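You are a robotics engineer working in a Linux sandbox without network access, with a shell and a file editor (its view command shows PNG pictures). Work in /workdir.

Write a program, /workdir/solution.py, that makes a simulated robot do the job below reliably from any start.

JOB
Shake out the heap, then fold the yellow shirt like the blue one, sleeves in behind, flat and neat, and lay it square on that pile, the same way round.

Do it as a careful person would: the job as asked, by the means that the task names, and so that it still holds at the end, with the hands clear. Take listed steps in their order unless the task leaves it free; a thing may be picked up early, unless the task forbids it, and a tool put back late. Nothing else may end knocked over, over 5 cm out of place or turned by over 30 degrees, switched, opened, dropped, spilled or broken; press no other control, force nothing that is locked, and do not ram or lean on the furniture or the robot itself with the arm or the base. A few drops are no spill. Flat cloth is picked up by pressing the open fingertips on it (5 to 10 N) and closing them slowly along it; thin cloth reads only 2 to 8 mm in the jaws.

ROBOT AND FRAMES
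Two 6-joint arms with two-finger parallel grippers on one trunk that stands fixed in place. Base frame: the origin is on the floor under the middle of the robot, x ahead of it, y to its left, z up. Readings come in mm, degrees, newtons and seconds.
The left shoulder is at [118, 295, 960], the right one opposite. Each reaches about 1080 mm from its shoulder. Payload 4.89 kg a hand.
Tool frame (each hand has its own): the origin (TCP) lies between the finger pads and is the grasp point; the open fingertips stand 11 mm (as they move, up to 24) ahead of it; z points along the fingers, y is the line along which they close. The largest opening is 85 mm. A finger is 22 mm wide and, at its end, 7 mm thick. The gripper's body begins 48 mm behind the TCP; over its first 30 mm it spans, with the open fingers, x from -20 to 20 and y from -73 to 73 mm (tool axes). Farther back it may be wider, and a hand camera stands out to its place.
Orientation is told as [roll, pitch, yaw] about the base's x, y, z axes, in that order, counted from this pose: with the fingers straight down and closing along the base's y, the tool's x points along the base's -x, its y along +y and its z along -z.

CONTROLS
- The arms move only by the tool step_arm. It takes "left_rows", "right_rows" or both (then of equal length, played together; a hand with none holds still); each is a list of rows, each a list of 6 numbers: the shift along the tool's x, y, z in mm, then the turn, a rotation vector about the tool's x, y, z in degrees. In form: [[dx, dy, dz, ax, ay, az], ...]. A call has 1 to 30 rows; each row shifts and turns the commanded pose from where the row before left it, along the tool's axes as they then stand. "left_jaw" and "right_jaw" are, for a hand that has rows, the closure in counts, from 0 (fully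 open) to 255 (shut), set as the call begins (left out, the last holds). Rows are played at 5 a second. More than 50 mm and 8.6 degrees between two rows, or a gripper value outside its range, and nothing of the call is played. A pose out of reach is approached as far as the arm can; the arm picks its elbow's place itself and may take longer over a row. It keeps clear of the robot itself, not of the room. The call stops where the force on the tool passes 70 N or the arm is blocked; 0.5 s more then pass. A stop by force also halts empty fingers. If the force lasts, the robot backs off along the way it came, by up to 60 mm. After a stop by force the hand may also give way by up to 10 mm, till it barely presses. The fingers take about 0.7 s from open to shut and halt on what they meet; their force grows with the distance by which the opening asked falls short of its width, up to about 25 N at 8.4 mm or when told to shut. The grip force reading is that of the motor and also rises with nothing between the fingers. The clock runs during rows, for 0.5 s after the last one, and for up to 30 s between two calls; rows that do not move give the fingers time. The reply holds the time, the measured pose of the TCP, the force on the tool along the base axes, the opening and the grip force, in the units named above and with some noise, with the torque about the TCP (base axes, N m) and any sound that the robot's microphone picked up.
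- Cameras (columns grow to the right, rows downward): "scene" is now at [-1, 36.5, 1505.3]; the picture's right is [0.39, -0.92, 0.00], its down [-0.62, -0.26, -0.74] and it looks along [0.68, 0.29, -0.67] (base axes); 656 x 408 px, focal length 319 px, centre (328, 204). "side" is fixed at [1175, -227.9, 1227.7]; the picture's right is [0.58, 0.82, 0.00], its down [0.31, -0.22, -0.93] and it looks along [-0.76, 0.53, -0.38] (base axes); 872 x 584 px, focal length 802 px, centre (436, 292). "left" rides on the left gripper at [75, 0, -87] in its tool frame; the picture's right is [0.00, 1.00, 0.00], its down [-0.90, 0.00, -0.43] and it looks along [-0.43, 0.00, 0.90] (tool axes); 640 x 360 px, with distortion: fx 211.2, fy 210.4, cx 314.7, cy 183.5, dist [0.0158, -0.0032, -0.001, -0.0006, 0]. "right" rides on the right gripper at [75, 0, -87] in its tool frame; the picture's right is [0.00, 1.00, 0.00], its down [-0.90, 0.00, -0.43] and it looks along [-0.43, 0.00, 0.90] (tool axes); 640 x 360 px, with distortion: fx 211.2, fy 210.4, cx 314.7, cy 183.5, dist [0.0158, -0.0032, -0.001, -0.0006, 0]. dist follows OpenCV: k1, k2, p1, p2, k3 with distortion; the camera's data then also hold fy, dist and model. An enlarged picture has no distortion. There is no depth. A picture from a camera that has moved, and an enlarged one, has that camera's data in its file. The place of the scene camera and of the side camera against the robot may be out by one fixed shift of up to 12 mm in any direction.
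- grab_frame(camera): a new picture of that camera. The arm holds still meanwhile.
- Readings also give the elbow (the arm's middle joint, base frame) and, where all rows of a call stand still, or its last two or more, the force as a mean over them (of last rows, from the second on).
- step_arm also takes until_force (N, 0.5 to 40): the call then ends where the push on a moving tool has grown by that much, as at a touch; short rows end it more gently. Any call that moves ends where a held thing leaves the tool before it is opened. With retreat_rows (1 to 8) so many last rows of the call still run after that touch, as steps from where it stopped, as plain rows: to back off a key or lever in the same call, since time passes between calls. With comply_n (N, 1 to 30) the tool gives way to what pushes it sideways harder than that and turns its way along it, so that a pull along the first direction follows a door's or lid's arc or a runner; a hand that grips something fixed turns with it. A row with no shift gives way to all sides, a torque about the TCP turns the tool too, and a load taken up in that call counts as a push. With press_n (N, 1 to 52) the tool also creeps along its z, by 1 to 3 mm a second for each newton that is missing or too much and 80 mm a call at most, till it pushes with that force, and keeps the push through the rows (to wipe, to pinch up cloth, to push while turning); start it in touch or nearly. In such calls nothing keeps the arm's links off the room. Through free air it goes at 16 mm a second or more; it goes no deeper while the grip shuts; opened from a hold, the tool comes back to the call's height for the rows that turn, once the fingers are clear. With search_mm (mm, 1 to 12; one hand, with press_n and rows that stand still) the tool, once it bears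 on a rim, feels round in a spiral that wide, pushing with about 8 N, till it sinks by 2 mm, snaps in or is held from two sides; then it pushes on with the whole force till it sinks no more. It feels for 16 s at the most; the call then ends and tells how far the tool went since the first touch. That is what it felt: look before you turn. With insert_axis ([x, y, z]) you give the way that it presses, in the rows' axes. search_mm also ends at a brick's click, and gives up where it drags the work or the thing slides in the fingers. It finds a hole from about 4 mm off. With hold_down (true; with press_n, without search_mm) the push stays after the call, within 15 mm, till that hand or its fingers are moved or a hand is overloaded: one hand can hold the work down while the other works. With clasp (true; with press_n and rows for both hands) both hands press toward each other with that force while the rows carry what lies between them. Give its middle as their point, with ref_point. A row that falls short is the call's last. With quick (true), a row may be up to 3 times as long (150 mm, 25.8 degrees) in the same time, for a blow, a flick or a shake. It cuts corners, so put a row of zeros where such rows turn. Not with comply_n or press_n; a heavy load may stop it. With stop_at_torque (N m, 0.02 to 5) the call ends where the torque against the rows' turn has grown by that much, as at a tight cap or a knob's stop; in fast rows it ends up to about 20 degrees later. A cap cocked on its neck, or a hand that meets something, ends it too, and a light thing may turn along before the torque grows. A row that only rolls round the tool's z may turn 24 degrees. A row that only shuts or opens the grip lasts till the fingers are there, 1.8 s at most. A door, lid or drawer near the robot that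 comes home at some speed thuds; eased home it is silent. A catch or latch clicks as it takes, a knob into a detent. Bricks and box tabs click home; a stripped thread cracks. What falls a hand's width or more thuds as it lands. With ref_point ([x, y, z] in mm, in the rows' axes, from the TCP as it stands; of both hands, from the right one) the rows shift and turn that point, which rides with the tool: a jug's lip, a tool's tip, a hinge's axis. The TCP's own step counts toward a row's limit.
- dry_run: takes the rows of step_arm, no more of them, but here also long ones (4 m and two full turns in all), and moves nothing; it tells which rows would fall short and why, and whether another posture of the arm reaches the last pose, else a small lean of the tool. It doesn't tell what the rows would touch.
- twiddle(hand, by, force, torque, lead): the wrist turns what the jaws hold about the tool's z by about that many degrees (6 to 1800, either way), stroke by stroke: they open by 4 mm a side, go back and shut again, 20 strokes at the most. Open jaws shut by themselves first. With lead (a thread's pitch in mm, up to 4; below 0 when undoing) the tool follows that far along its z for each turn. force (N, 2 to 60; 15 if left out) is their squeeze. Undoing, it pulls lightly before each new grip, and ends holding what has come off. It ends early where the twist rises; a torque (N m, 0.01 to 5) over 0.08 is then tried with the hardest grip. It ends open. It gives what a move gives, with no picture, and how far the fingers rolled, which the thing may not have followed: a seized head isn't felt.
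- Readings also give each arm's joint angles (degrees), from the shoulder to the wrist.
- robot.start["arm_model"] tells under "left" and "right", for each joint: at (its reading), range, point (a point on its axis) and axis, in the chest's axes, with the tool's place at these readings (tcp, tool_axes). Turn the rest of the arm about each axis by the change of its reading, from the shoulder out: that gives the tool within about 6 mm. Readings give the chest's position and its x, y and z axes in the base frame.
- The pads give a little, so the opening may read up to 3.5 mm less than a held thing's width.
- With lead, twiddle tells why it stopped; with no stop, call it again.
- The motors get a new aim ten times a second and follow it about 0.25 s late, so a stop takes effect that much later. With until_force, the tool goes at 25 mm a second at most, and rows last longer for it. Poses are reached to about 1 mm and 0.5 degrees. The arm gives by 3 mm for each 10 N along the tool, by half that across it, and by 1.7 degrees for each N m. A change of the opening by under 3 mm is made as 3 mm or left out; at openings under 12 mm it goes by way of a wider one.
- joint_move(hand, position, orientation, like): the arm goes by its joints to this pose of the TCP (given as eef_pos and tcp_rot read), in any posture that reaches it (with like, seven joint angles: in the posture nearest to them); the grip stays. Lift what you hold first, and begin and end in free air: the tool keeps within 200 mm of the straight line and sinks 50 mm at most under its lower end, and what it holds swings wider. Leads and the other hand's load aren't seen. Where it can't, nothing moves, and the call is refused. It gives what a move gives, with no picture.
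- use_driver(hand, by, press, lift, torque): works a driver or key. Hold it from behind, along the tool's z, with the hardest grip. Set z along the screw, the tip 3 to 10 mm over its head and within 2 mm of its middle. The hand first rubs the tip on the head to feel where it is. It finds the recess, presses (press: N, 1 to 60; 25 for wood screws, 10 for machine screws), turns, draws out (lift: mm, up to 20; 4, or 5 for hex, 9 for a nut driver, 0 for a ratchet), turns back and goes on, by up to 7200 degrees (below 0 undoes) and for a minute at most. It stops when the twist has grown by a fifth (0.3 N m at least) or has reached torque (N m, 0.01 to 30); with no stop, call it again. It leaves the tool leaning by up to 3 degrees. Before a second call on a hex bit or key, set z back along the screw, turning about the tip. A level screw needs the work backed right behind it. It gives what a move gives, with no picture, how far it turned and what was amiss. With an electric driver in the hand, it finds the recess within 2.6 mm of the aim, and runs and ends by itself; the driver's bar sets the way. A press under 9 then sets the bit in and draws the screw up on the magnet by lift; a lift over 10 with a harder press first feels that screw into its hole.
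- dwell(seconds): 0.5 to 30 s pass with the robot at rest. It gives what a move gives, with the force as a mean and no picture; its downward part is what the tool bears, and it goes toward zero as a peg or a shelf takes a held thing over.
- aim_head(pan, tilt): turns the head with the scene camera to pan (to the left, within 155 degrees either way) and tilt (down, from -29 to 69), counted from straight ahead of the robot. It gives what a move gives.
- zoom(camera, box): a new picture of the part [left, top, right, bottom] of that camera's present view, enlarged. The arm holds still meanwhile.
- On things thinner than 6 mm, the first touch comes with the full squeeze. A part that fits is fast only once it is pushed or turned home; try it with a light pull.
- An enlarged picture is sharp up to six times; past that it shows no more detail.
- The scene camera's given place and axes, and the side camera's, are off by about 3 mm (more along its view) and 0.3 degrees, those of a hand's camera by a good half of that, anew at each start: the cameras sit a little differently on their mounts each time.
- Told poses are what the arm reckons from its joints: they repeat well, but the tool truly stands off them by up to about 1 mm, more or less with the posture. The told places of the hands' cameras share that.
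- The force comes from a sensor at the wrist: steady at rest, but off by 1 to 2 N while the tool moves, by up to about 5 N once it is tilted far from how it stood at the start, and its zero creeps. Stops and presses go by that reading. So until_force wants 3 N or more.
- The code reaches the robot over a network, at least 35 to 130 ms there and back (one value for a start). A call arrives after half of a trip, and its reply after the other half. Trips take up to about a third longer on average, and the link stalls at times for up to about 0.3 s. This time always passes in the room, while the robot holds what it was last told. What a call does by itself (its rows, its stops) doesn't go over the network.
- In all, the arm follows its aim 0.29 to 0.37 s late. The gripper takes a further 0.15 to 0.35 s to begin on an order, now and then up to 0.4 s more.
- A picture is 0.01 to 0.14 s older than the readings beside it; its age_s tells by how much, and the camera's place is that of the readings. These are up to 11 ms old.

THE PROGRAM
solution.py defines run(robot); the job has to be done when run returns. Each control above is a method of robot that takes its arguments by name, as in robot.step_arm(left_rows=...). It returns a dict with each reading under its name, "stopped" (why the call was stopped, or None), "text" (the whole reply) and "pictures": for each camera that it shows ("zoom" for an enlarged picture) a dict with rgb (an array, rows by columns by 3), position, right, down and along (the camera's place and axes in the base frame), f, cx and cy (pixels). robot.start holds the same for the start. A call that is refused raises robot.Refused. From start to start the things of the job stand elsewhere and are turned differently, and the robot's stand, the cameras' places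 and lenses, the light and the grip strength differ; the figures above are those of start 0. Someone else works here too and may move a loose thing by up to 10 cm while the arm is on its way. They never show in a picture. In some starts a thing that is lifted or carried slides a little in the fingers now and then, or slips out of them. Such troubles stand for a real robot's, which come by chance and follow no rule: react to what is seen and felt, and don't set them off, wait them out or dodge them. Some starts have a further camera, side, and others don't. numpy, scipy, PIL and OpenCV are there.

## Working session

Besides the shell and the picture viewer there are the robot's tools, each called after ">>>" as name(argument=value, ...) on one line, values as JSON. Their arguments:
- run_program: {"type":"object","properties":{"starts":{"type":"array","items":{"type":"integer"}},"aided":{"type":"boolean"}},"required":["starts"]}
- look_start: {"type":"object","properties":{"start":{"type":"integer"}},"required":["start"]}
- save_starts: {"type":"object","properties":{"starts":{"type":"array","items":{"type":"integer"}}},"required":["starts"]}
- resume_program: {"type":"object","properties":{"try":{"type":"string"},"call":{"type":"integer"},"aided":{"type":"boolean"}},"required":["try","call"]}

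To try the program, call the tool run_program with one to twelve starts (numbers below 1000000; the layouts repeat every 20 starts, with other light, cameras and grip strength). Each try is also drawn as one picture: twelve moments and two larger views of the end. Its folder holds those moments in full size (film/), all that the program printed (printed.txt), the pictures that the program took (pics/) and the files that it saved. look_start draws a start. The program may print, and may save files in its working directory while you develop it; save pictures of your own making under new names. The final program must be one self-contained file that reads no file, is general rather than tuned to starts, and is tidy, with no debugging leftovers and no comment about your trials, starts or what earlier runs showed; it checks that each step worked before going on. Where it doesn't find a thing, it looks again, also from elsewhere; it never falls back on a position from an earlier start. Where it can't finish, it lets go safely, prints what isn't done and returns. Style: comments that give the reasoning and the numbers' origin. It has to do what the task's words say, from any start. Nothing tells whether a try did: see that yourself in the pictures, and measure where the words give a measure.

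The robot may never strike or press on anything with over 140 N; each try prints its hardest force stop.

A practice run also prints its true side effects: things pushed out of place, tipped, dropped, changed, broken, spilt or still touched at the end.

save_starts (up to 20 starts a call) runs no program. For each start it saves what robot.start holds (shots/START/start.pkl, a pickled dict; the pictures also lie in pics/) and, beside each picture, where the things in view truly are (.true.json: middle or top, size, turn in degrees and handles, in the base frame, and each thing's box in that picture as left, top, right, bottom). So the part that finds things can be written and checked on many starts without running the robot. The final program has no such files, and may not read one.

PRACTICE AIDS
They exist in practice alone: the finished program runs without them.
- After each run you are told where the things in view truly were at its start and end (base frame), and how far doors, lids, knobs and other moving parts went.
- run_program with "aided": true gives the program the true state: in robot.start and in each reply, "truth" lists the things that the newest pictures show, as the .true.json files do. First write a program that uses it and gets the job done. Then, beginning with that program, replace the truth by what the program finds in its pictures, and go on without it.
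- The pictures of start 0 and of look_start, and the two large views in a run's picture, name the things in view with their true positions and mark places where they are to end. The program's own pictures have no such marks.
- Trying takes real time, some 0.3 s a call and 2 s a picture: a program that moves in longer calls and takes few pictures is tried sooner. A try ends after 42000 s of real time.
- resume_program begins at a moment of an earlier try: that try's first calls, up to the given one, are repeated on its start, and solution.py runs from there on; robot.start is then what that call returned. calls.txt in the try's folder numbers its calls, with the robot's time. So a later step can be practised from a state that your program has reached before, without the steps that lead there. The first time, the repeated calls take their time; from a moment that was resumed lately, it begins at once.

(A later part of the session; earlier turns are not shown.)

```bash
cd /workdir; cat src/c_job.py
```

```text
# ---------------------------------------------------------------- the job

HANG = vec(700, 80, 1590)  # as high as both arms reach, in full view of the head
GAZE = vec(18, 38)  # the head's pan and tilt that show the table and what hangs over it
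# Heading and lean of a hand that holds the cloth up there, and of one that takes its end.
HOLD = {"left": (-25, 75), "right": (40, 85)}
TAKE = {"left": (-22, 72), "right": (55, 72)}


def both(value):
    return {hand: value for hand in HANDS}


def by_hand(stops):
    """From a list of stops, each with a pose for every hand, to a way for every hand."""
    return {hand: [stop[hand] for stop in stops] for hand in stops[0]}


def raised(start, height):
    return start + pose(height * UP)


class Job:
    """The steps of the job. Each raises Setback where it finds that it did not work."""

    def __init__(self, robot):
        self.rig = Rig(robot)
        self.from_head = None  # the pile as the head saw it
        self.hem = None  # the frame of the shirt as it lies
        self.width = self.length = None  # of its body
        self.half = None  # from its middle to the line of a side fold

    # ---- looking round

    def aside(self, hand):
        """Out of the cameras' way, but over the table in case cloth clings to the hand."""
        return pose((max(self.rig.edge + 20, 470), {"left": 720, "right": -230}[hand], 1080),
                    {"left": 0, "right": 30}[hand])

    def go(self, goals, jaws=None):
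        """Send the hands to these poses by way of free air; a hand with none steps aside.
        If the straight way leads too near an arm's own base, they go round farther out."""
        rig = self.rig
        for out, up in ((0, 110), (570, 170), (640, 280)):
            ways = {}
            for hand in HANDS:
                ends = rig.aim[hand], goals.get(hand, self.aside(hand))
                ways[hand] = [end + pose((max(out - end[0], 0), 0, max(rig.table + up - end[2], 0)))
                              for end in ends] + [ends[1]]
            ways = rig.in_turns(ways)
            if ways:
                break
        if not rig.move(ways, 620, jaws):
            raise Setback("a hand was stopped on its way")

    def look_down(self, hand, target, heading, height=540):
        """A picture from above, with `target` 16 degrees over the picture's middle, clear
        of the fingers. Where the arm can't get right above, it looks from nearer by."""
        for back in range(0, 700, 30):
            # The camera sits at (75, 0, -87) on the tool and looks 25.5 degrees inward.
            eye = pose(target + height * UP - back * level(heading), heading,
                       np.degrees(np.arctan2(back, height)) + 16 - 25.5)
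            stand = eye + pose(axes_of(eye) @ vec(-75, 0, 87 + TIPS))
            if Postures(hand, stand[None]).easy[0]:
                self.go({hand: stand}, {hand: WIDE})
                return self.rig.picture(hand)
        raise Setback("a thing lies out of the arms' reach")

    def feel_height(self, hand, point):
        """Lower the shut fingertips from `point` till they touch."""
        rig = self.rig
        start = rig.settle({hand: pose(point, heading_of(point - shoulder(hand)))}, True)[0]
        if not start:
            raise Setback("a thing lies out of the arms' reach")
        self.go(start, {hand: 0})
        rig.play(rig.tracks({hand: [raised(start[hand], -140)]}, 25), until_force=3)
        if not rig.reading["stopped"]:
            raise Setback("nothing was felt under the hand")
        touch = rig.measured(hand)
        return touch[2] - FINGER / 2 * abs(np.sin(np.radians(touch[4])))

    def feel_edge(self, seen):
        """The x of the table's near edge, felt with the side of the shut fingertips."""
        rig = self.rig
        start = pose((seen - 36, 120, rig.table - 12))
        self.go({"left": raised(start, 35)}, {"left": 0})
        rig.move({"left": [start]}, 25, until_force=4)
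        rig.move({"left": [rig.aim["left"] + pose((50, 0, 0))]}, 12, until_force=3)
        touch = rig.measured("left")
        if not rig.reading["stopped"] or touch[2] > rig.table - 6:
            raise Setback("the table's edge was not felt")
        rig.move({"left": [touch + pose((-15, 0, 30))]})
        log("edge", seen, touch[0] + 11)
        return touch[0] + FINGER / 2

    def overview(self, colour, z):
        """The middle of the largest patch of a colour, as the head sees it at height z.
        Blue that runs out of the workspace is a cap on the robot's own arm."""
        self.go({})
        for aside in (0, -33, 27):
            if aside:
                self.rig.turn_head(*GAZE + (aside, 0))
            grid = workspace(z)
            mask = opened(colour(self.rig.picture("scene").colours(grid)), 5)
            labels, _ = ndimage.label(mask)
            rim = np.concatenate([labels[0], labels[-1], labels[:, 0], labels[:, -1]])
            points = grid[largest(mask & ~np.isin(labels, rim) if colour is blue else mask)]
            if aside:
                self.rig.turn_head(*GAZE)
            if len(points) > 300:  # 75 cm2, a quarter of a folded shirt
                return points.mean(0)
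        raise Setback(f"the {colour.__name__} shirt was not found")

    def survey(self):
        """Find the table's height and near edge, and the pile."""
        rig = self.rig
        self.go({})
        rig.turn_head(*GAZE)
        for y in (260, 0, 520):
            self.go({"left": pose((570, y, 1170), 0, 0)})
            view = rig.picture("left")
            height = height_of_laundry(rig.head_view, view)
            if height:
                break
        else:
            raise Setback("the shirts were not found")
        heap, pile = self.overview(yellow, height), self.overview(blue, height)
        # The table is felt 70 mm clear of all things, near where the left hand waits.
        grid, bare = bare_top(view, height - 40, heap)
        spots = grid[ndimage.binary_erosion(bare, disc(29)) & (grid[..., 1] > 100)]
        if not len(spots):
            raise Setback("no bare place was found on the table")
        spot = spots[np.argmin(np.linalg.norm(spots - vec(550, 600, height), axis=1))]
        rig.table = self.feel_height("left", at_height(spot, height + 10))
        grid, bare = bare_top(view, rig.table, heap)
        rig.edge = self.feel_edge(np.median(grid[np.argmax(bare, axis=0), 0, 0][bare.any(0)]))
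        # The pile's size in a picture depends on its height, so it is measured once more.
        self.find_pile(pile)
        pile, rig.pile = rig.pile.middle, None
        top = self.feel_height("right", pile + 35 * UP)
        if top < rig.table + 12:
            raise Setback("the pile was not felt where it was seen")
        self.find_pile(at_height(pile, top))

    def find_pile(self, near):
        """Measure the pile with the right hand's camera, if need be from elsewhere."""
        for heading, height in ((20, 340), (50, 480), (-10, 480)):
            pile = Pile.seen_in(self.look_down("right", near, heading, height), near)
            if pile:
                self.rig.pile = pile
                self.from_head = self.glance_at_pile() or pile
                return
            near = self.overview(blue, near[2])
        raise Setback("the pile could not be made out")

    def glance_at_pile(self):
        middle = self.rig.pile.middle
        view = self.rig.close_up([middle + vec(x, y, 0) for x in (-240, 240) for y in (-240, 240)])
        return Pile.seen_in(view, middle)

    def follow_pile(self):
        """Somebody may move the pile. The head's place is known to 12 mm only, so the head
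        just tells the change. A pile that seems to have shrunk is partly hidden."""
        pile, before, now = self.rig.pile, self.from_head, self.glance_at_pile()
        log("glance", now and [now.middle - before.middle, now.heading - before.heading, now.length + now.width - before.length - before.width])
        if now and abs(now.length + now.width - before.length - before.width) < 14:
            shift, turn = now.middle - before.middle, nearest(now.heading - before.heading, 0, 90)
            if norm(shift) > 9 or abs(turn) > 5:
                self.rig.pile = Pile(pile.middle + shift, pile.heading + turn,
                                     pile.length, pile.width)
                self.from_head = now

    # ---- from the heap to both cuffs
    # Whatever it hangs from, a long-sleeved shirt's lowest point is a cuff or a corner of
    # the hem; from either of those, the lowest is a cuff.

    @staticmethod
    def lookout(hand, z):
        """Where a hand waits, with its camera on the hanging cloth at height z."""
        return ahead(pose(at_height(HANG, z), *TAKE[hand]), -140)

    @staticmethod
    def holding(hand, point):
        return ahead(pose(point, *HOLD[hand]), TIPS)

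    def spot_on_heap(self, attempt):
        """A place under the heap, well inside its outline and elsewhere at each attempt.
        It is on the pile only if the shirt lies there."""
        rig = self.rig
        near = self.overview(yellow, rig.table + 25)
        hand = "left" if near[1] > -20 else "right"
        cloth = Cloth(self.look_down(hand, near, -20 * SIDE[hand], 380), near)
        beside = rig.pile.distance(cloth.grid) > 0
        depth, ground = cloth.depth(cloth.mask & beside), rig.table
        on_pile = cloth.depth(cloth.mask & ~beside)
        if depth.max() < min(on_pile.max(), 35):
            depth, ground = on_pile, rig.pile.middle[2]
        inside = cloth.grid[depth >= min(depth.max() * .8, 35)]
        wanted = inside.mean(0) + min(attempt, 1) * 50 * level(100 * attempt)
        return at_height(inside[np.argmin(np.linalg.norm(inside - wanted, axis=1))], ground)

    def lift_heap(self, attempt):
        """Take the heap and hang it up. Returns the hand that has it."""
        rig, spot = self.rig, self.spot_on_heap(attempt)
        for hand in ("right", "left"):
            grasp = rig.settle({hand: pose(spot + 22 * UP, heading_of(spot - shoulder(hand)))},
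                               touching=True)[0]
            way = grasp and rig.plan({hand: [raised(ahead(grasp[hand], -60), 20), grasp[hand]]})
            if way:
                break
        else:
            raise Setback("the shirt lies out of reach")
        if attempt:  # by now it may lie too flat for a plain grasp
            self.pinch([{hand: raised(grasp[hand], -22)}], 42, 7)
        else:
            self.go({hand: way[hand][0]}, {hand: 42})
            rig.move(way, 120)
            rig.grip({hand: 0})
        if not rig.holds(hand):
            raise Setback("the fingers did not get the heap")
        free = OTHER[hand]
        stand = self.lookout(free, 1200)
        lifted = rig.plan({hand: [pose(at_height(.8 * spot + .2 * HANG, rig.table + 330),
                                       rig.aim[hand][3], 30)]})[hand]
        rig.move({hand: lifted + [self.holding(hand, HANG)],
                  free: [.7 * rig.aim[free] + .3 * stand, stand]}, 500, {free: WIDE}, smooth=5)
        return hand

    def take_lowest(self, holder):
        """The free hand takes the lowest end. Returns the hands' distance."""
        rig, hand = self.rig, OTHER[holder]
        for attempt in range(5):
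            head = rig.close_up([HANG + vec(0, y, z) for y in (-170, 170) for z in (-150, -850)])
            ends = hanging_ends(head, HANG)
            if not ends or not rig.holds(holder):
                return None
            end, width = lowest_end(head, rig.picture(hand), HANG)
            if end is None or end[2] > ends[0][0][2] + 110:
                rig.move({hand: [self.lookout(hand, max(ends[0][0][2], rig.table + 150))]}, 500)
                continue
            end[2] = max(end[2] + 10, rig.table + 135)  # the hand's camera needs that room
            if width > 58:  # two ends side by side: take one of them
                end += 38 * level(TAKE[hand][0] + 90 + 180 * attempt)
            grasp = ahead(pose(end, *TAKE[hand]), TIPS + 4)
            rig.move(rig.plan({hand: [ahead(grasp, -80), grasp]}))
            rig.grip({hand: 0}, 6)
            if rig.holds(*HANDS):
                return norm((rig.aim[hand] - rig.aim[holder])[:3])
            rig.move({hand: [ahead(rig.aim[hand], -75), self.lookout(hand, end[2])]},
                     jaws={hand: WIDE}, rest=3)
        return None

    def hand_over(self, holder, distance):
        """Let the cloth down onto the other hand, which then hangs it up."""
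        rig, hand = self.rig, OTHER[holder]
        gap, side = min(.8 * distance, 300), SIDE[holder]
        top = self.holding(hand, vec(700, 200, 1330))
        low = pose(top[:3] + gap * vec(0, .9 * side, -.3), -50 * side, 45)
        rising, sinking = (rig.aim[hand] + top) / 2, (rig.aim[holder] + low) / 2
        sinking[:3] = rising[:3] + gap * vec(0, .75 * side, .6)
        rig.move(rig.plan({hand: [rising, top], holder: [sinking, low]}), 450)
        rig.grip({holder: WIDE}, 3)
        away, stand = ahead(rig.aim[holder], -90), self.lookout(holder, rig.table + 160)
        rig.move({hand: [raised(top, 40), self.holding(hand, at_height(HANG, 1400)),
                         self.holding(hand, HANG)],
                  holder: [away, .6 * away + .4 * stand, stand]}, 520, smooth=7)

    def take_cuffs(self, attempt):
        """Returns the span from cuff to cuff, which is about 700 mm. No other two points of
        the shirt lie over 640 mm apart."""
        holder = self.lift_heap(attempt)
        for _ in range(4):
            span = self.take_lowest(holder)
            if not span:
                break
            if span > 640:
                return span
            self.hand_over(holder, span)
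            holder = OTHER[holder]
        raise Setback("the cuffs were not caught")

    # ---- shaking out

    @staticmethod
    def cuff_stop(middle, span, slope=0, lean=45):
        """The hands `span` apart, the left one higher by `slope` degrees."""
        half = span / 2 * vec(0, *level(slope)[:2])
        return {"left": pose(middle + half, -35, lean), "right": pose(middle - half, 50, lean)}

    def matched(self, stops):
        """The hands' ways through the stops, with each camera on the side where it is now."""
        return {hand: np.array(way) if abs(nearest(way[0][3] - self.rig.aim[hand][3], 0)) < 90
                else half_turned(np.array(way)) for hand, way in by_hand(stops).items()}

    def carry(self, stops, speed, down=False, **options):
        """Move what the hands hold through the stops, and make sure they still have it.
        Where it is put `down`, the last stop keeps its tilt if it can."""
        ways = self.matched(stops)
        ways = down and self.rig.plan(ways, [len(stops) - 1]) or self.rig.plan(ways)
        arrived = self.rig.move(ways, speed, **options)
        if not self.rig.holds(*stops[0]):
            raise Setback("the shirt slipped out of the fingers")
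        if not arrived:
            raise Setback("a hand was stopped on its way")

    def snap(self, middle, span, sways):
        """Let the shirt sag and snap it taut, once for each sway along x."""
        rig, stops = self.rig, []
        for sway in sways:
            stops += [self.cuff_stop(middle + vec(share * sway, 0, z), span - slack)
                      for share, z, slack in ((0, 0, 110), (-.8, -50, 220), (-.8, -50, 220),
                                              (0, 25, 0), (.8, 25, 0))]
        stops += [self.cuff_stop(middle, span)] * 2
        rig.play({hand: np.array(way) for hand, way in by_hand(stops).items()}, quick=True)
        if not rig.holds(*HANDS):
            raise Setback("the shirt slipped out of the fingers")

    def shake_out(self, span):
        """Spread the sleeves and shake till the body hangs free. It may have come to
        ride on the line of the sleeves; then tipping that line the other way throws it off."""
        rig, middle = self.rig, vec(690, 200, 1230)
        upright = 90 * np.sign(rig.aim["left"][2] - rig.aim["right"][2])
        start, end, stops = dict(rig.aim), self.cuff_stop(middle, span), []
        for share in (.25, .5, .75):
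            centre = (1 - share) * (start["left"] + start["right"])[:3] / 2 + share * middle
            stops.append(self.cuff_stop(centre, .96 * span, (1 - share) * upright))
            for hand in HANDS:
                stops[-1][hand][3:] = ((1 - share) * start[hand] + share * end[hand])[3:]
        self.carry(stops + [end], 400)
        for attempt in range(5):
            if attempt and attempt % 2 == 0:
                self.carry([self.cuff_stop(middle - vec(0, 120, 0) * share, .97 * span,
                                           -.8 * share * upright, 45 + 30 * share)
                            for share in (.33, .67, 1, .67, .33, 0)], 450, smooth=2)
                upright = -upright
            self.snap(middle, span, (70, -70, 70, 70) if attempt else (40, -40))
            view = rig.close_up([middle + vec(0, y, z) for y in (-300, 300) for z in (20, -420)])
            if hem_hangs_free(view, rig.aim["left"][:3], rig.aim["right"][:3]):
                return
        raise Setback("the body stayed wound round the sleeves")

    def lay_by_cuffs(self, span):
        """Touch the hem down and draw the body out from it, away from the robot."""
        rig = self.rig
        # Half the span and the pile's half width to its left, so that no sleeve lands on it.
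        spot = vec(max(rig.edge + 30, 520), max(rig.pile.middle[1] + 410, 280), rig.table)
        self.carry([self.cuff_stop(spot + vec(x, 0, z), span - slack, lean=lean)
                    for x, z, slack, lean in ((10, 440, 20, 45), (10, 340, 20, 45),
                                              (290, 130, 30, 30), (380, 80, 190, 0))],
                   330, smooth=3)
        self.flick_off(HANDS)
        self.hem = Frame(spot + vec(100, 0, 0), 0)

    def flick_off(self, hands):
        """Open, flick off what may cling to a finger, and rise straight."""
        rig = self.rig
        rig.grip(dict.fromkeys(hands, WIDE), 3)
        rig.play({hand: np.array([rig.aim[hand] + pose((0, SIDE[hand] * y, z)) for y, z in
                                  ((-25, 45), (35, 10), (-25, 60), (35, 25), (0, 110))])
                  for hand in hands}, quick=True)

    def put_down(self):
        """After a setback: the higher of the hands that still have the shirt lets it down
        on the free part of the table, and both step aside."""
        rig = self.rig
        holders = sorted(filter(rig.holds, HANDS), key=lambda hand: -rig.aim[hand][2])
        if holders and rig.pile:
            hand, free = holders[0], OTHER[holders[0]]
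            rig.grip({free: WIDE}, 3)
            spot = self.beside_pile(max(rig.edge + 200, 650), 130, 220, 300)
            over = pose(spot + 480 * UP, heading_of(spot - shoulder(hand)), 30)
            away = ahead(rig.aim[free], -60) + pose((0, 60 * SIDE[free], 30))
            rig.move(rig.plan({free: [away], hand: [raised(rig.aim[hand], 15)]}))
            self.go(rig.settle({hand: over})[0] or {hand: over})
            rig.move(rig.plan({hand: [pose(spot + 70 * UP, over[3])]}), 300)
            self.flick_off([hand])
        self.go({})
```

```bash
cd /workdir; cat src/d_fold.py
```

```text
    # ---- pinching and letting go

    @staticmethod
    def on_cloth(stop, surface, opening):
        """The stop at the height at which its lowest edge just meets `surface`."""
        lean, tilt = np.abs(np.radians(stop[4:]))
        return raised(stop, surface - stop[2] + FINGER / 2 * np.sin(lean)
                      + (opening / 2 + 7) * np.sin(tilt) - swing_back(opening) * np.cos(lean))

    def pinch(self, stops, opening, layers, least=.6):
        """Press the open fingertips on the cloth at the first stop and shut them along it,
        with the wrists so that the other stops can follow. A layer lies 1.3 mm thick. A hand
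        that has less than `least` in its jaws tries again, wider and harder."""
        rig = self.rig
        ways = (rig.plan(by_hand(stops), touching=[0], empty=True)
                or rig.plan(by_hand(stops[:1]), touching=[0], empty=True))
        if not ways:
            raise Setback("the shirt lies out of reach")

        def above(height, hands):
            return {hand: self.on_cloth(ways[hand][0], ways[hand][0][2] + 1.3 * layers + height,
                                        opening) for hand in hands}

        hands = list(ways)
        self.go(above(22, hands), dict.fromkeys(hands, opening))
        for force, enough in ((7, least), (10, .6)):
            rig.move(by_hand([above(-2, hands)]), 60, pressing=True)
            rig.play({hand: np.array([rig.aim[hand]] * 2) for hand in hands},
                     dict.fromkeys(hands, 0), press_n=force)
            hands = [hand for hand in hands if rig.opening(hand) < enough]
            if not hands:
                return
            opening += 14
            rig.move(by_hand([above(22, hands)]), 60)
            rig.grip(dict.fromkeys(hands, opening), 2)
        raise Setback("the cloth could not be pinched")

    def let_go(self, opening, slide, hands=HANDS):
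        """Open a little, slide off the cloth low down, which strokes its edge flat, and rise."""
        rig = self.rig
        rig.grip(dict.fromkeys(hands, opening), 2)
        ways = {hand: [rig.aim[hand] + pose(slide + 4 * UP),
                       rig.aim[hand] + pose(1.2 * slide + 60 * UP)] for hand in hands}
        rig.move(ways if rig.clear(rig.tracks(ways, 150)) else rig.plan(ways), 150)

    @staticmethod
    def pair(middle, facing, span, trail=0.0, slope=0.0, splay=0.0, lean=0.0):
        """Both hands on a line that lies across `facing`, closing across that line. The tips
        are swung toward `facing` by `trail` degrees, and the left hand is higher by `slope`."""
        across, rise, _ = span / 2 * level(slope)
        half = across * level(facing + 90) + rise * UP
        return {hand: pose(middle + SIDE[hand] * half, facing + 90,
                           slope + lean - SIDE[hand] * splay, -trail) for hand in HANDS}

    def look_at(self, point, height):
        cloth = Cloth(self.look_down("left", point, 0, height), point)
        self.rig.close_up([point + vec(x, y, 0) for x in (-200, 200) for y in (-220, 220)])  # DEV
        self.follow_pile()
        return cloth

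    def beside_pile(self, x, half_width, gap, limit=20):
        """The place on the table at this x that is farthest to the right while a line
        along x through it stays clear of the pile."""
        line = np.linspace(-1, 1, 15)[:, None] * vec(half_width, 0, 0)
        place = vec(x, 500, self.rig.table)
        while place[1] > limit and self.rig.pile.distance(place + line).min() > gap:
            place[1] -= 5
        return place

    # ---- laying it out face up

    def find_hem(self, cloth):
        """Set the frame on the hem's corners. Returns its width, which is about 260 mm."""
        right, left = cloth.end_corners(self.hem.heading + 180)
        width = norm(left - right)
        log("hem", left, right, width)
        if not 190 < width < 330:
            raise Setback("the hem did not come to lie straight")
        self.hem = Frame(at_height((left + right) / 2, self.rig.table),
                         nearest(heading_of(left - right) - 90, 0))
        return width

    def hang_by_hem(self):
        """Returns the hands' distance, and whether the shirt's front faces the robot."""
        rig = self.rig
        self.width = self.find_hem(self.look_at(self.hem.at(60, 0, 2), 430))
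        hem, span, show = self.hem, self.width - 36, vec(700, 220, rig.table + 540)
        facing = nearest(hem.heading, -45, 180)
        # The fingers' full width just comes onto the hem, 18 mm in from each corner.
        self.pinch([self.pair(hem.at(11), facing, span),
                    self.pair(show, 0, span, 45),
                    self.pair(show - vec(100, 0, 400), 80 * (facing > -45), span)], 34, 2)
        self.carry([self.pair(hem.at(11, 0, 40), facing, span),
                    self.pair(hem.at(90, 0, 260), facing, span),
                    self.pair((hem.at(90, 0, 380) + show) / 2 - vec(50, 0, 0), .6 * facing, span),
                    self.pair(show, 0, span)], 420, smooth=4, rest=2)
        left, right = rig.aim["left"][:3], rig.aim["right"][:3]
        view = rig.close_up([left + vec(0, 150, 0), right - vec(0, 150, 540)])
        mask, plain = hanging_sheet(view, left, right)
        drop = drop_of(mask)
        # The print on the chest is about 4000 mm2; the back is plain.
        printed = 9 * np.sum(opened(mask & ~plain, 3)[:, 40:100])
        log("hang", drop, printed)
        if not 1.3 < drop / self.width < 2.1:  # the body's length, up to that with the sleeves
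            raise Setback("the shirt did not hang straight from its hem")
        return span, printed > 900

    def lay_crosswise(self, span):
        """Put the hem down a quarter turn round, where the hands can change corners."""
        self.hem = hem = Frame(self.beside_pile(max(self.rig.edge + 135, 600), 130, 66), 88)
        self.carry([self.pair(hem.at(150, 20, 520), 45, span),
                    self.pair(hem.at(230, 0, 430), 62, span, 15),
                    self.pair(hem.at(250, 0, 270), 80, span, 15),
                    self.pair(hem.at(50, 0, 45), hem.heading, span),
                    self.pair(hem.at(12, 0, 12), hem.heading, span)], 380, smooth=3)
        self.let_go(36, -10 * level(hem.heading))

    def lay_face_up(self, slant):
        """Hang the shirt by its hem and draw it out toward the robot, back first. It hangs
        askew by `slant` degrees, so that the right sleeve falls clear of its shoulder."""
        rig = self.rig
        for turns in range(3):
            span, face_down = self.hang_by_hem()
            if not face_down:
                break
            self.lay_crosswise(span)
        else:
            raise Setback("the shirt could not be turned face up")
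        # A pinch that goes down as it was taken opens by itself. One that has been turned
        # over stays curled unless the fingers trail.
        last = 42 if turns else 0
        hem = Frame(vec(max(rig.edge + 15, 510), 330, rig.table), -4)
        track = hem.moved(10, 0, -slant)
        for run in range(500, 300, -20):  # the longest draw that the arms can reach
            stops = [self.pair(track.at(share * run, 0, z), hem.heading - turn * slant, span,
                               trail, slope * slant)
                     for share, z, turn, slope, trail in (
                         (.9, 510, 1, 1, 55), (1, 430, 1, 1, 55), (.72, 240, .5, .85, 40),
                         (.27, 55, 0, .3, max(last, 20)), (0, 10, 0, 0, last))]
            if rig.plan(self.matched(stops)):
                break
        self.carry(stops[:1], 330, smooth=4)
        self.carry(stops[1:], 300, down=True, smooth=3)
        self.let_go(30, -30 * level(hem.heading))
        self.hem = hem

    def find_fold_line(self):
        """Where the line of the first fold meets the hem and the shoulder; None if that
        shoulder is hidden by its sleeve."""
        cloth = self.look_at(self.hem.at(220, 40, 3), 470)
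        self.find_hem(cloth)
        corner = cloth.end_corners(self.hem.heading + 180)[0]
        hem = self.hem.moved(0, self.hem.local(corner)[1] - self.width / 2)
        neck, misfit = cloth.neck(hem, self.width)
        top = np.interp(self.half, *Cloth.NECKLINE.T[::-1])
        beyond = cloth.ends(neck, self.half + vec(-20, 0, 10))[1] - top
        log("neck", hem.local(neck.origin), neck.heading - hem.heading, misfit, beyond, cloth.area)
        # A clear shoulder fits to about 1.5 mm and slopes as NECKLINE does.
        if misfit > 3.5 or abs(beyond - (8, 0, -5)).max() > 10:
            return None
        low = self.half - 3
        return hem.at(cloth.ends(hem, [low])[0, 0], low), neck.at(top, self.half)

    # ---- folding
    # Cloth hangs straight down from a hand and then lies flat. So to leave a fold where it
    # belongs, the hand goes up and down at 45 degrees; on an arc it would roll the fold on.

    def tauten(self, middle, facing, span, trail):
        """Part the hands till the cloth between them pulls; returns their distance. 1.5 N
        keep the sag of a shirt that weighs under 1 N to 20 mm."""
        def pull():
            forces = [vec(*self.rig.reading[hand + "_ft_force"]) for hand in HANDS]
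            return (forces[1] - forces[0]) @ level(facing + 90) / 2

        slack = pull()
        for more in (12, 20, 28, 36, 44, 52):
            self.carry([self.pair(middle, facing, span + more, trail)], 60, rest=2)
            log("pull", more, pull() - slack)
            if pull() - slack > 1.3:
                return span + more
        raise Setback("the fingers did not get hem and shoulder")

    def fold_first_side(self, bottom, top):
        """Hung from the fold's line, the side and its sleeve fall in behind the back. Drawn
        out toward the robot, the shirt then lies face down with them on top."""
        rig = self.rig
        line = Frame((bottom + top) / 2, heading_of(top - bottom) - 90)
        span = norm(top - bottom) - FINGER - 7
        x = max(rig.edge + 35, 535)
        corner = self.beside_pile(x + 110, 110, 66) - vec(110, 0, 0)
        end = Frame(corner + vec(0, 14 + span / 2, 0), 0)
        # The lower sleeve touches down 90 mm toward the hem, so that it lies at its own slope.
        hang = end.at(300, 80, 535)
        # Front and back, both doubled, read 3.1 to 4.5 mm; held by less, the hem hangs crooked.
        self.pinch([self.pair(line.origin, line.heading, span), self.pair(hang, 0, span, 30)],
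                   30, 2, least=3.05)
        self.carry([self.pair(line.at(0, 0, 40), line.heading, span),
                    self.pair(line.at(-60, 0, 300), .9 * line.heading, span + 2),
                    self.pair(line.at(-60, -40, 490), line.heading / 2, span + 2, 15),
                    self.pair(hang, 0, span - 8, 30)], 330, smooth=4, rest=2)
        span = self.tauten(hang, 0, span, 30)
        rig.close_up([hang + vec(0, 250, 20), hang - vec(0, 250, 500)])  # DEV
        for run in range(490, 380, -15):
            stops = [self.pair(end.at(*place), 0, span, trail) for place, trail in (
                ((run - 30, 90, 515), 60), ((run, 90, 455), 60), ((275, 0, 230), 45),
                ((65, 0, 40), 44), ((0, 0, 13), 44))]
            if rig.plan(self.matched(stops)):
                break
        self.carry(stops, 300, down=True, smooth=2)
        self.let_go(24, vec(-32, 0, 0))
        self.length = span + 25
        self.hem = Frame(corner + vec(self.half - 10, 0, 0), 90)

    def fold_second_side(self):
        """The sleeve draws its side over, while the other hand brings the hem's corner. It is
        taken a little beyond its middle, so that the cuff trails and comes to lie on top."""
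        cloth = self.look_at(self.hem.at(self.length / 2, 130, 5), 500)
        stations = np.linspace(.14, .84, 15) * self.length
        fold = squared(self.hem, stations, cloth.sides(self.hem, stations)[0])
        fold = fold.moved(np.median(cloth.ends(fold, range(60, 160, 20))[0]), 2 * self.half + 2)
        sleeve = fold.local(cloth.points)[1].max()
        bow = np.ptp(cloth.ends(fold, [-160, -5])[0])  # under 10 mm on a straight hem
        log("second", fold.origin, fold.heading, cloth.sides(fold, [18])[1, 0], sleeve, bow)
        if not .5 < sleeve / self.length < 1.05 or bow > 23:
            raise Setback("the first side did not fold as it should")
        reach = min(1.68 * self.half, sleeve - 35)  # so it ends 30 mm short of the first fold
        middle = cloth.ends(fold, [reach])[1, 0] - 32  # the sleeve is 65 mm wide there
        corner = cloth.sides(fold, [18])[1, 0] - 7
        # It goes a little toward the collar, to keep its bulk out of the last fold.
        flap, line = np.clip(corner, 30, 70), middle + 15
        stops = [{"left": pose(fold.at(*left), fold.heading),
                  "right": pose(fold.at(17, right, z), fold.heading, 0, -trail)}
                 for left, right, z, trail in (
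                     ((middle, reach, 0), corner, 0, 0),
                     ((line, .72 * reach, .3 * reach), .65 * flap, .6 * flap, 0),
                     ((line, 0, reach), .2 * flap, flap + 2, 15),
                     ((line, -.53 * reach, .55 * reach), -.55 * flap, .7 * flap + 3, 30),
                     ((line, -reach, 26), -.9 * flap, 14, 40))]
        self.pinch(stops, 30, 2)
        self.carry(stops[1:], 200, down=True, smooth=2)
        self.let_go(24, 14 * level(fold.heading + 90))
        self.hem = fold.moved(0, -self.half)

    def measure_strip(self, length, height):
        """Square the frame to the edge of the first fold, which is the straight one.
        Returns the cloth and its width."""
        cloth = self.look_at(self.hem.at(length / 2, 0, height), 420)
        first, last = np.median(cloth.ends(self.hem, range(-40, 41, 20)), axis=1)
        hem, stations = self.hem.moved(first), np.linspace(.1, .84, 17) * (last - first)
        hem = squared(hem, stations, cloth.sides(hem, stations)[0])
        left, right = cloth.sides(hem, stations)
        width = min(np.percentile(right, 35), 2 * self.half - 6)
        self.hem = hem.moved(np.median(cloth.ends(hem, range(40, 141, 20))[0]), width / 2)
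        log("strip", self.hem.origin, hem.heading, width, last - first, left.astype(int),
            right.astype(int))
        return cloth, width

    def tuck_in(self):
        """Turn in whatever still sticks out on the second side, be it a cuff or the side
        itself. Returns the cloth as it then lies, and its width."""
        for attempt in range(3):
            cloth, width = self.measure_strip(self.length, 8)
            fold = self.hem.moved(0, width / 2)
            along, right = fold.local(cloth.points)
            out = right.max()
            log("out", out, along[right.argmax()])
            if out < 16 or attempt == 2:  # the task allows 15 mm
                break
            place = np.clip(np.median(along[right > out - 6]), 16, self.length - 30)
            # A flap of under 30 mm would spring back, so a shorter one is taken deeper.
            flap = max(out - 8, 28)
            stops = [{"left": pose(fold.at(place, x, z), fold.heading, 0, -trail)}
                     for x, z, trail in ((out - 10, 0, 0), (.6 * out - 8, .6 * flap + 4, 0),
                                         (0, flap + 10, 15), (-.6 * flap, .6 * flap + 16, 30),
                                         (out - 8 - 2 * flap, 20, 35))]
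            self.pinch(stops, 30, 2)
            self.carry(stops[1:], 200, down=True, smooth=2)
            self.let_go(24, 12 * level(fold.heading + 90), ["left"])
        return cloth, width

    @staticmethod
    def shoulders(cloth, hem, width):
        """The frame between the strip's shoulders."""
        top = np.median(cloth.ends(hem, range(-40, 41, 20))[1])
        stations = top - np.linspace(40, 110, 8)
        edge = squared(hem, stations, cloth.sides(hem, stations)[0])
        edge = Frame(edge.at(top - 40), (edge.heading + hem.heading) / 2)
        width = min(width, cloth.sides(edge, [-10])[1, 0])
        return edge.moved(cloth.ends(edge, [20, width - 20])[1].mean(), width / 2)

    def fold_in_half(self, cloth, width):
        """Take the hem to the shoulders. First the strip is drawn toward the pile, which
        brings the shoulders into the right arm's reach."""
        rig, hem = self.rig, self.hem
        length = hem.local(self.shoulders(cloth, hem, width).origin)[0]
        left, right = cloth.sides(hem, [22])[:, 0]
        span, facing, inset = min(right - left - 44, 150), hem.heading - 180, 13
        places = (left + right) / 2 + vec(-span, span) / 2
        near, far = (hem.at(along + inset, place)
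                     for along, place in zip(cloth.ends(hem, places)[0], places))
        askew = nearest(heading_of(far - near) - 90, facing)
        drawn = hem.moved(-np.clip(hem.at(length)[1] - 310, 60, 160))
        # The round of the fold takes up 20 mm more than a sharp one would.
        half = length / 2 - 12 - inset
        stops = [self.pair((near + far) / 2, askew, span),
                 self.pair((near + far) / 2 + 45 * UP, askew, span),
                 self.pair(drawn.at(50, 0, 120), askew, span, -20),
                 self.pair(drawn.at(length / 2 - 5, 0, half), facing, span)]
        self.pinch(stops + [self.pair(drawn.at(length - 30, 0, 26), facing, span)], 30, 3)
        self.carry(stops[1:], 180, smooth=2)
        # From the top of the way, a look shows where the shoulders have got to.
        cloth = Cloth(rig.picture("right"), drawn.at(length, 0, 8))
        top = self.shoulders(cloth, drawn, width)
        log("top", drawn.local(top.origin), length, top.heading - hem.heading, width)
        if norm(top.origin - drawn.at(length)) > 60:
            top = drawn.moved(length)
        end = top.moved(-inset - 2)
        # Folding mirrors a slanting hem.
        facing = 2 * (top.heading - 180) - (askew + top.heading - hem.heading)
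        self.carry([self.pair(end.at(-back, 0, z), facing, span, trail) for back, z, trail in (
            (half - 30, half - 2, 15), (35, 55, 25), (0, 14, 42))],
            180, smooth=2)
        self.let_go(30, 55 * level(top.heading))
        self.hem, self.length = top.moved(-length / 2), length

    # ---- onto the pile

    def slide(self, frames):
        """Press the open fingertips on the packet and slide it through these frames. They grip
        the cloth better than the table does."""
        rig = self.rig
        stops = [self.pair(frame.at(0, 0, 8), frame.heading - 180, 110, splay=12)
                 for frame in frames]
        ways = rig.plan(by_hand(stops), touching=range(len(stops)), empty=True)
        if not ways:
            raise Setback("the shirt lies out of reach")
        self.go({hand: raised(way[0], 55) for hand, way in ways.items()}, both(50))
        rig.move({hand: way[:1] for hand, way in ways.items()}, 90, pressing=True)
        rig.play({hand: np.array([rig.aim[hand]] * 4) for hand in HANDS}, press_n=6)
        rig.move({hand: [raised(stop, rig.aim[hand][2] - stop[2]) for stop in way[1:]]
                  for hand, way in ways.items()}, 110, smooth=2, pressing=True)
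        rig.move({hand: [raised(rig.aim[hand], 55)] for hand in HANDS}, 150)

    def measure_packet(self):
        """Square the frame to the edge of the last fold, and centre it on the far half.
        Returns the width there."""
        cloth = self.look_at(self.hem.at(self.length / 4, 0, 15), 420)
        across = self.hem.moved(0, np.median(self.hem.local(cloth.points)[1]), 90)
        stations = np.arange(-56, 57, 8.)
        fold = squared(across, stations, cloth.sides(across, stations)[0]).moved(0, 0, -90)
        left, right = np.median(cloth.sides(fold, np.linspace(.25, .37, 5) * self.length), axis=1)
        self.hem = fold.moved(0, (left + right) / 2)
        log("packet", self.hem.origin, self.hem.heading, right - left, self.hem.origin[0] - self.rig.edge, cloth.ends(self.hem, [-60, 0, 60])[1], cloth.area)
        if cloth.area > 1.3 * self.rig.pile.length * self.rig.pile.width:
            raise Setback("the shirt did not stay folded in half")
        return right - left

    def bring_to_edge(self):
        """A pinch from above gets the upper layers only. So the packet is slid till hem and
        shoulders stand out over the table's edge, where fingers can get under them. A half
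        is 0.43 of the length or more, so 0.375 on the table leaves 20 mm of hem to take.
        Returns the packet's width."""
        rig, kept = self.rig, .375 * self.length
        for attempt in range(4):
            width = self.measure_packet()
            askew = nearest(self.hem.heading, 180) - 180
            if -9 < self.hem.origin[0] - rig.edge - kept < 7 and abs(askew) < 5:
                return width
            middle, x = self.hem.moved(80), rig.edge + kept - 80
            end = Frame(self.beside_pile(x, 85, width / 2 + 14, 40), middle.heading - askew)
            # It turns on the way, while there is still room beside the pile.
            turned = Frame(end.origin + min(abs(askew), 45) * vec(.8, 1, 0), end.heading)
            start = Frame(at_height(middle.origin, rig.table), middle.heading)
            self.slide([start, Frame((start.origin + turned.origin) / 2, start.heading - askew / 2),
                        turned, end])
            self.hem = end.moved(-80)
        raise Setback("the folded shirt could not be slid to the table's edge")

    def clamp(self, rim, span):
        """Bring the lower fingers up under the overhang, then shut the jaws round them. The
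        flatter the hands lie the better; to keep the left wrist off its arm's base, both may
        have to lean to the right. Returns their trail, splay and lean."""
        rig = self.rig
        for trail, splay, lean in sorted(
                itertools.product(range(25, 51, 5), (15, 9), range(0, 31, 5)),
                key=lambda angles: .45 * angles[2] - angles[0]):
            if rig.settle(self.pair(rim.at(-14, 0, -12), 0, span, trail, 0, splay, lean))[1] == 0:
                break
        else:
            raise Setback("the table's edge is out of reach")

        def lower_tips(opening, *places):
            """The ways on which the lower fingertips pass these (x, z) from the edge."""
            forward, up, _ = opening / 2 * level(trail)
            ways = by_hand([self.pair(rim.at(x + forward, 0, z + up), 0, span, trail, 0, splay,
                                      lean) for x, z in places])
            return {hand: [ahead(stop, swing_back(opening)) for stop in way]
                    for hand, way in ways.items()}

        # As low as the upper fingers allow: they stay 16 mm over the table.
        low = max(16 - WIDE * np.sin(np.radians(trail)), -38)
        log("clamp", trail, splay, lean, rim.origin[1], span)
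        self.go({hand: way[0] for hand, way in lower_tips(WIDE, (70, 75)).items()}, both(WIDE))
        rig.move(lower_tips(WIDE, (-45, 60), (-55, 25)))
        for last_try in (False, True):
            rig.move(lower_tips(WIDE, (-55, low + 7), (-25, low), (-11, low)), 90)
            rig.move(lower_tips(WIDE, (-9, -12), (-5, 8)), 70)
            for opening, x in ((56, -4), (28, -2), (0, 2)):
                rig.move(lower_tips(max(opening, 8), (x, 8)), 60, both(opening), wait=1,
                         rest=0 if opening else 2, pressing=True)
            # Shoulder and hem read 4 to 8 mm together, a shoulder alone 3.
            if last_try or sum(map(rig.opening, HANDS)) > 7.8:
                break
            rig.move(lower_tips(8, (-12, 8)), 60)  # draw it out farther
            rig.move(lower_tips(WIDE, (-25, 8), (-55, 8)), 60, both(WIDE))
        if not rig.holds(*HANDS):
            raise Setback("the fingers did not get the folded shirt")
        return trail, splay, lean

    def lay_on_pile(self):
        """Held through shoulders and hem, the packet hangs as a shut pouch that keeps the
        sleeves in. Drawn out over the pile from the fold to the collar, it turns face up."""
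        rig = self.rig
        span = np.clip(self.bring_to_edge() - 38, 112, 150)  # outside the collar's 100 mm
        rim = Frame(vec(rig.edge, self.hem.at(.3 * self.length)[1], rig.table), 0)
        held = self.hem.origin[0] - rig.edge + 3  # from the fingertips to the fold
        self.find_pile(rig.pile.middle)
        steep, splay, lean = self.clamp(rim, span)

        def hold(point, facing, trail):
            return self.pair(point, facing, span, trail, 0, splay if trail > 0 else 15,
                             lean if trail > 0 else 0)

        high = rim.at(max(held, 560 - rig.edge), -30, held + 110)
        self.carry([hold(rim.at(18, 0, 50), 0, .8 * steep),
                    hold(rim.at(held - 35, 0, held), 0, 15), hold(high, 0, 5)],
                   200, smooth=4, rest=1)
        view = rig.close_up([high + vec(0, 170, 30), high - vec(0, 170, 330)])
        mask, _ = hanging_sheet(view, rig.aim["left"][:3], rig.aim["right"][:3])
        if drop_of(mask) > 1.55 * held:
            raise Setback("the folded shirt fell open in the air")
        self.follow_pile()
        pile = Frame(rig.pile.middle, rig.pile.heading)
        # 38 mm of it are in the jaws. The fold touches down 14 mm early, to be drawn straight.
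        last = (held - 38) / 2
        near = last - held - 14
        self.carry([hold((high + pile.at(near, 0, held + 60)) / 2, pile.heading / 2, 0),
                    hold(pile.at(near - 5, 0, held + 40), pile.heading, 0)], 200, smooth=4)
        self.carry([hold(pile.at(along, 0, z), pile.heading, trail) for along, z, trail in (
            (near, held - 4, 0), (near + .45 * held, .72 * held, -15), (last - 18, 48, -30),
            (last, 22, -30))], 150, smooth=2)
        self.let_go(36, 45 * level(pile.heading))

    def pat_flat(self):
        """The sleeves have sunk into the fold and keep it round. Pats down to 12 mm, which
        take under 10 N, settle them; a stroke would drag the shirt or the pile along."""
        rig = self.rig
        pile = Frame(rig.pile.middle, rig.pile.heading)
        stops = [self.pair(pile.at(along, right, z), pile.heading, 104, splay=12)
                 for along, right in ((-55, -18), (-55, 18), (-25, 18), (-25, -18))
                 for z in (58, 12, 58)]
        ways = rig.plan(by_hand(stops), touching=range(len(stops)), empty=True)
        if ways:
            self.go({hand: way[0] for hand, way in ways.items()}, both(30))
            for first in range(0, len(stops), 3):
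                rig.move({hand: way[max(first - 1, 0):first + 2] for hand, way in ways.items()},
                         130, rest=1, pressing=True)
            rig.move({hand: way[-1:] for hand, way in ways.items()}, 130)

    def inspect(self):
        """Look at the result and take the hands away."""
        view = self.look_down("right", self.rig.pile.middle, 20, 350)
        self.go({})
        self.rig.close_up([self.rig.pile.middle + vec(x, y, 0) for x in (-150, 150) for y in (-150, 150)])  # DEV
        fault = fault_on_pile(view, self.rig.pile)
        if fault:
            raise Setback(fault)

    # ---- all in order

    def fold_and_stack(self):
        self.half = self.rig.pile.width / 2 + 4  # the round of a side fold takes up 4 mm
        for slant in (10, 18, 14):
            self.lay_face_up(slant)
            line = self.find_fold_line()
            if line:
                break
        else:
            raise Setback("the shoulder did not come to lie clear")
        self.fold_first_side(*line)
        self.fold_second_side()
        self.fold_in_half(*self.tuck_in())
        self.lay_on_pile()
        self.pat_flat()
        self.inspect()

    def attempt(self, number):
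        if not self.rig.pile:
            self.survey()
        self.follow_pile()
        span = self.take_cuffs(number)
        self.shake_out(span)
        self.follow_pile()
        self.lay_by_cuffs(span)
        self.fold_and_stack()


def run(robot):
    """Whatever goes wrong, the shirt is a heap again at worst, so the job begins afresh."""
    job = Job(robot)
    for number in range(7):
        try:
            job.attempt(number)
            print("The yellow shirt lies folded on the pile.")
            return
        except (Setback, robot.Refused) as setback:
            print(f"Setback: {setback}.")
            log(_tb.format_exc())
        try:
            job.put_down()
        except (Setback, robot.Refused):
            log(_tb.format_exc())
            job.rig.grip(both(WIDE))
        if job.rig.reading["clock"] > 720:  # an attempt takes four minutes
            break
    print("Not done: the yellow shirt does not lie neatly folded on the pile.")
```

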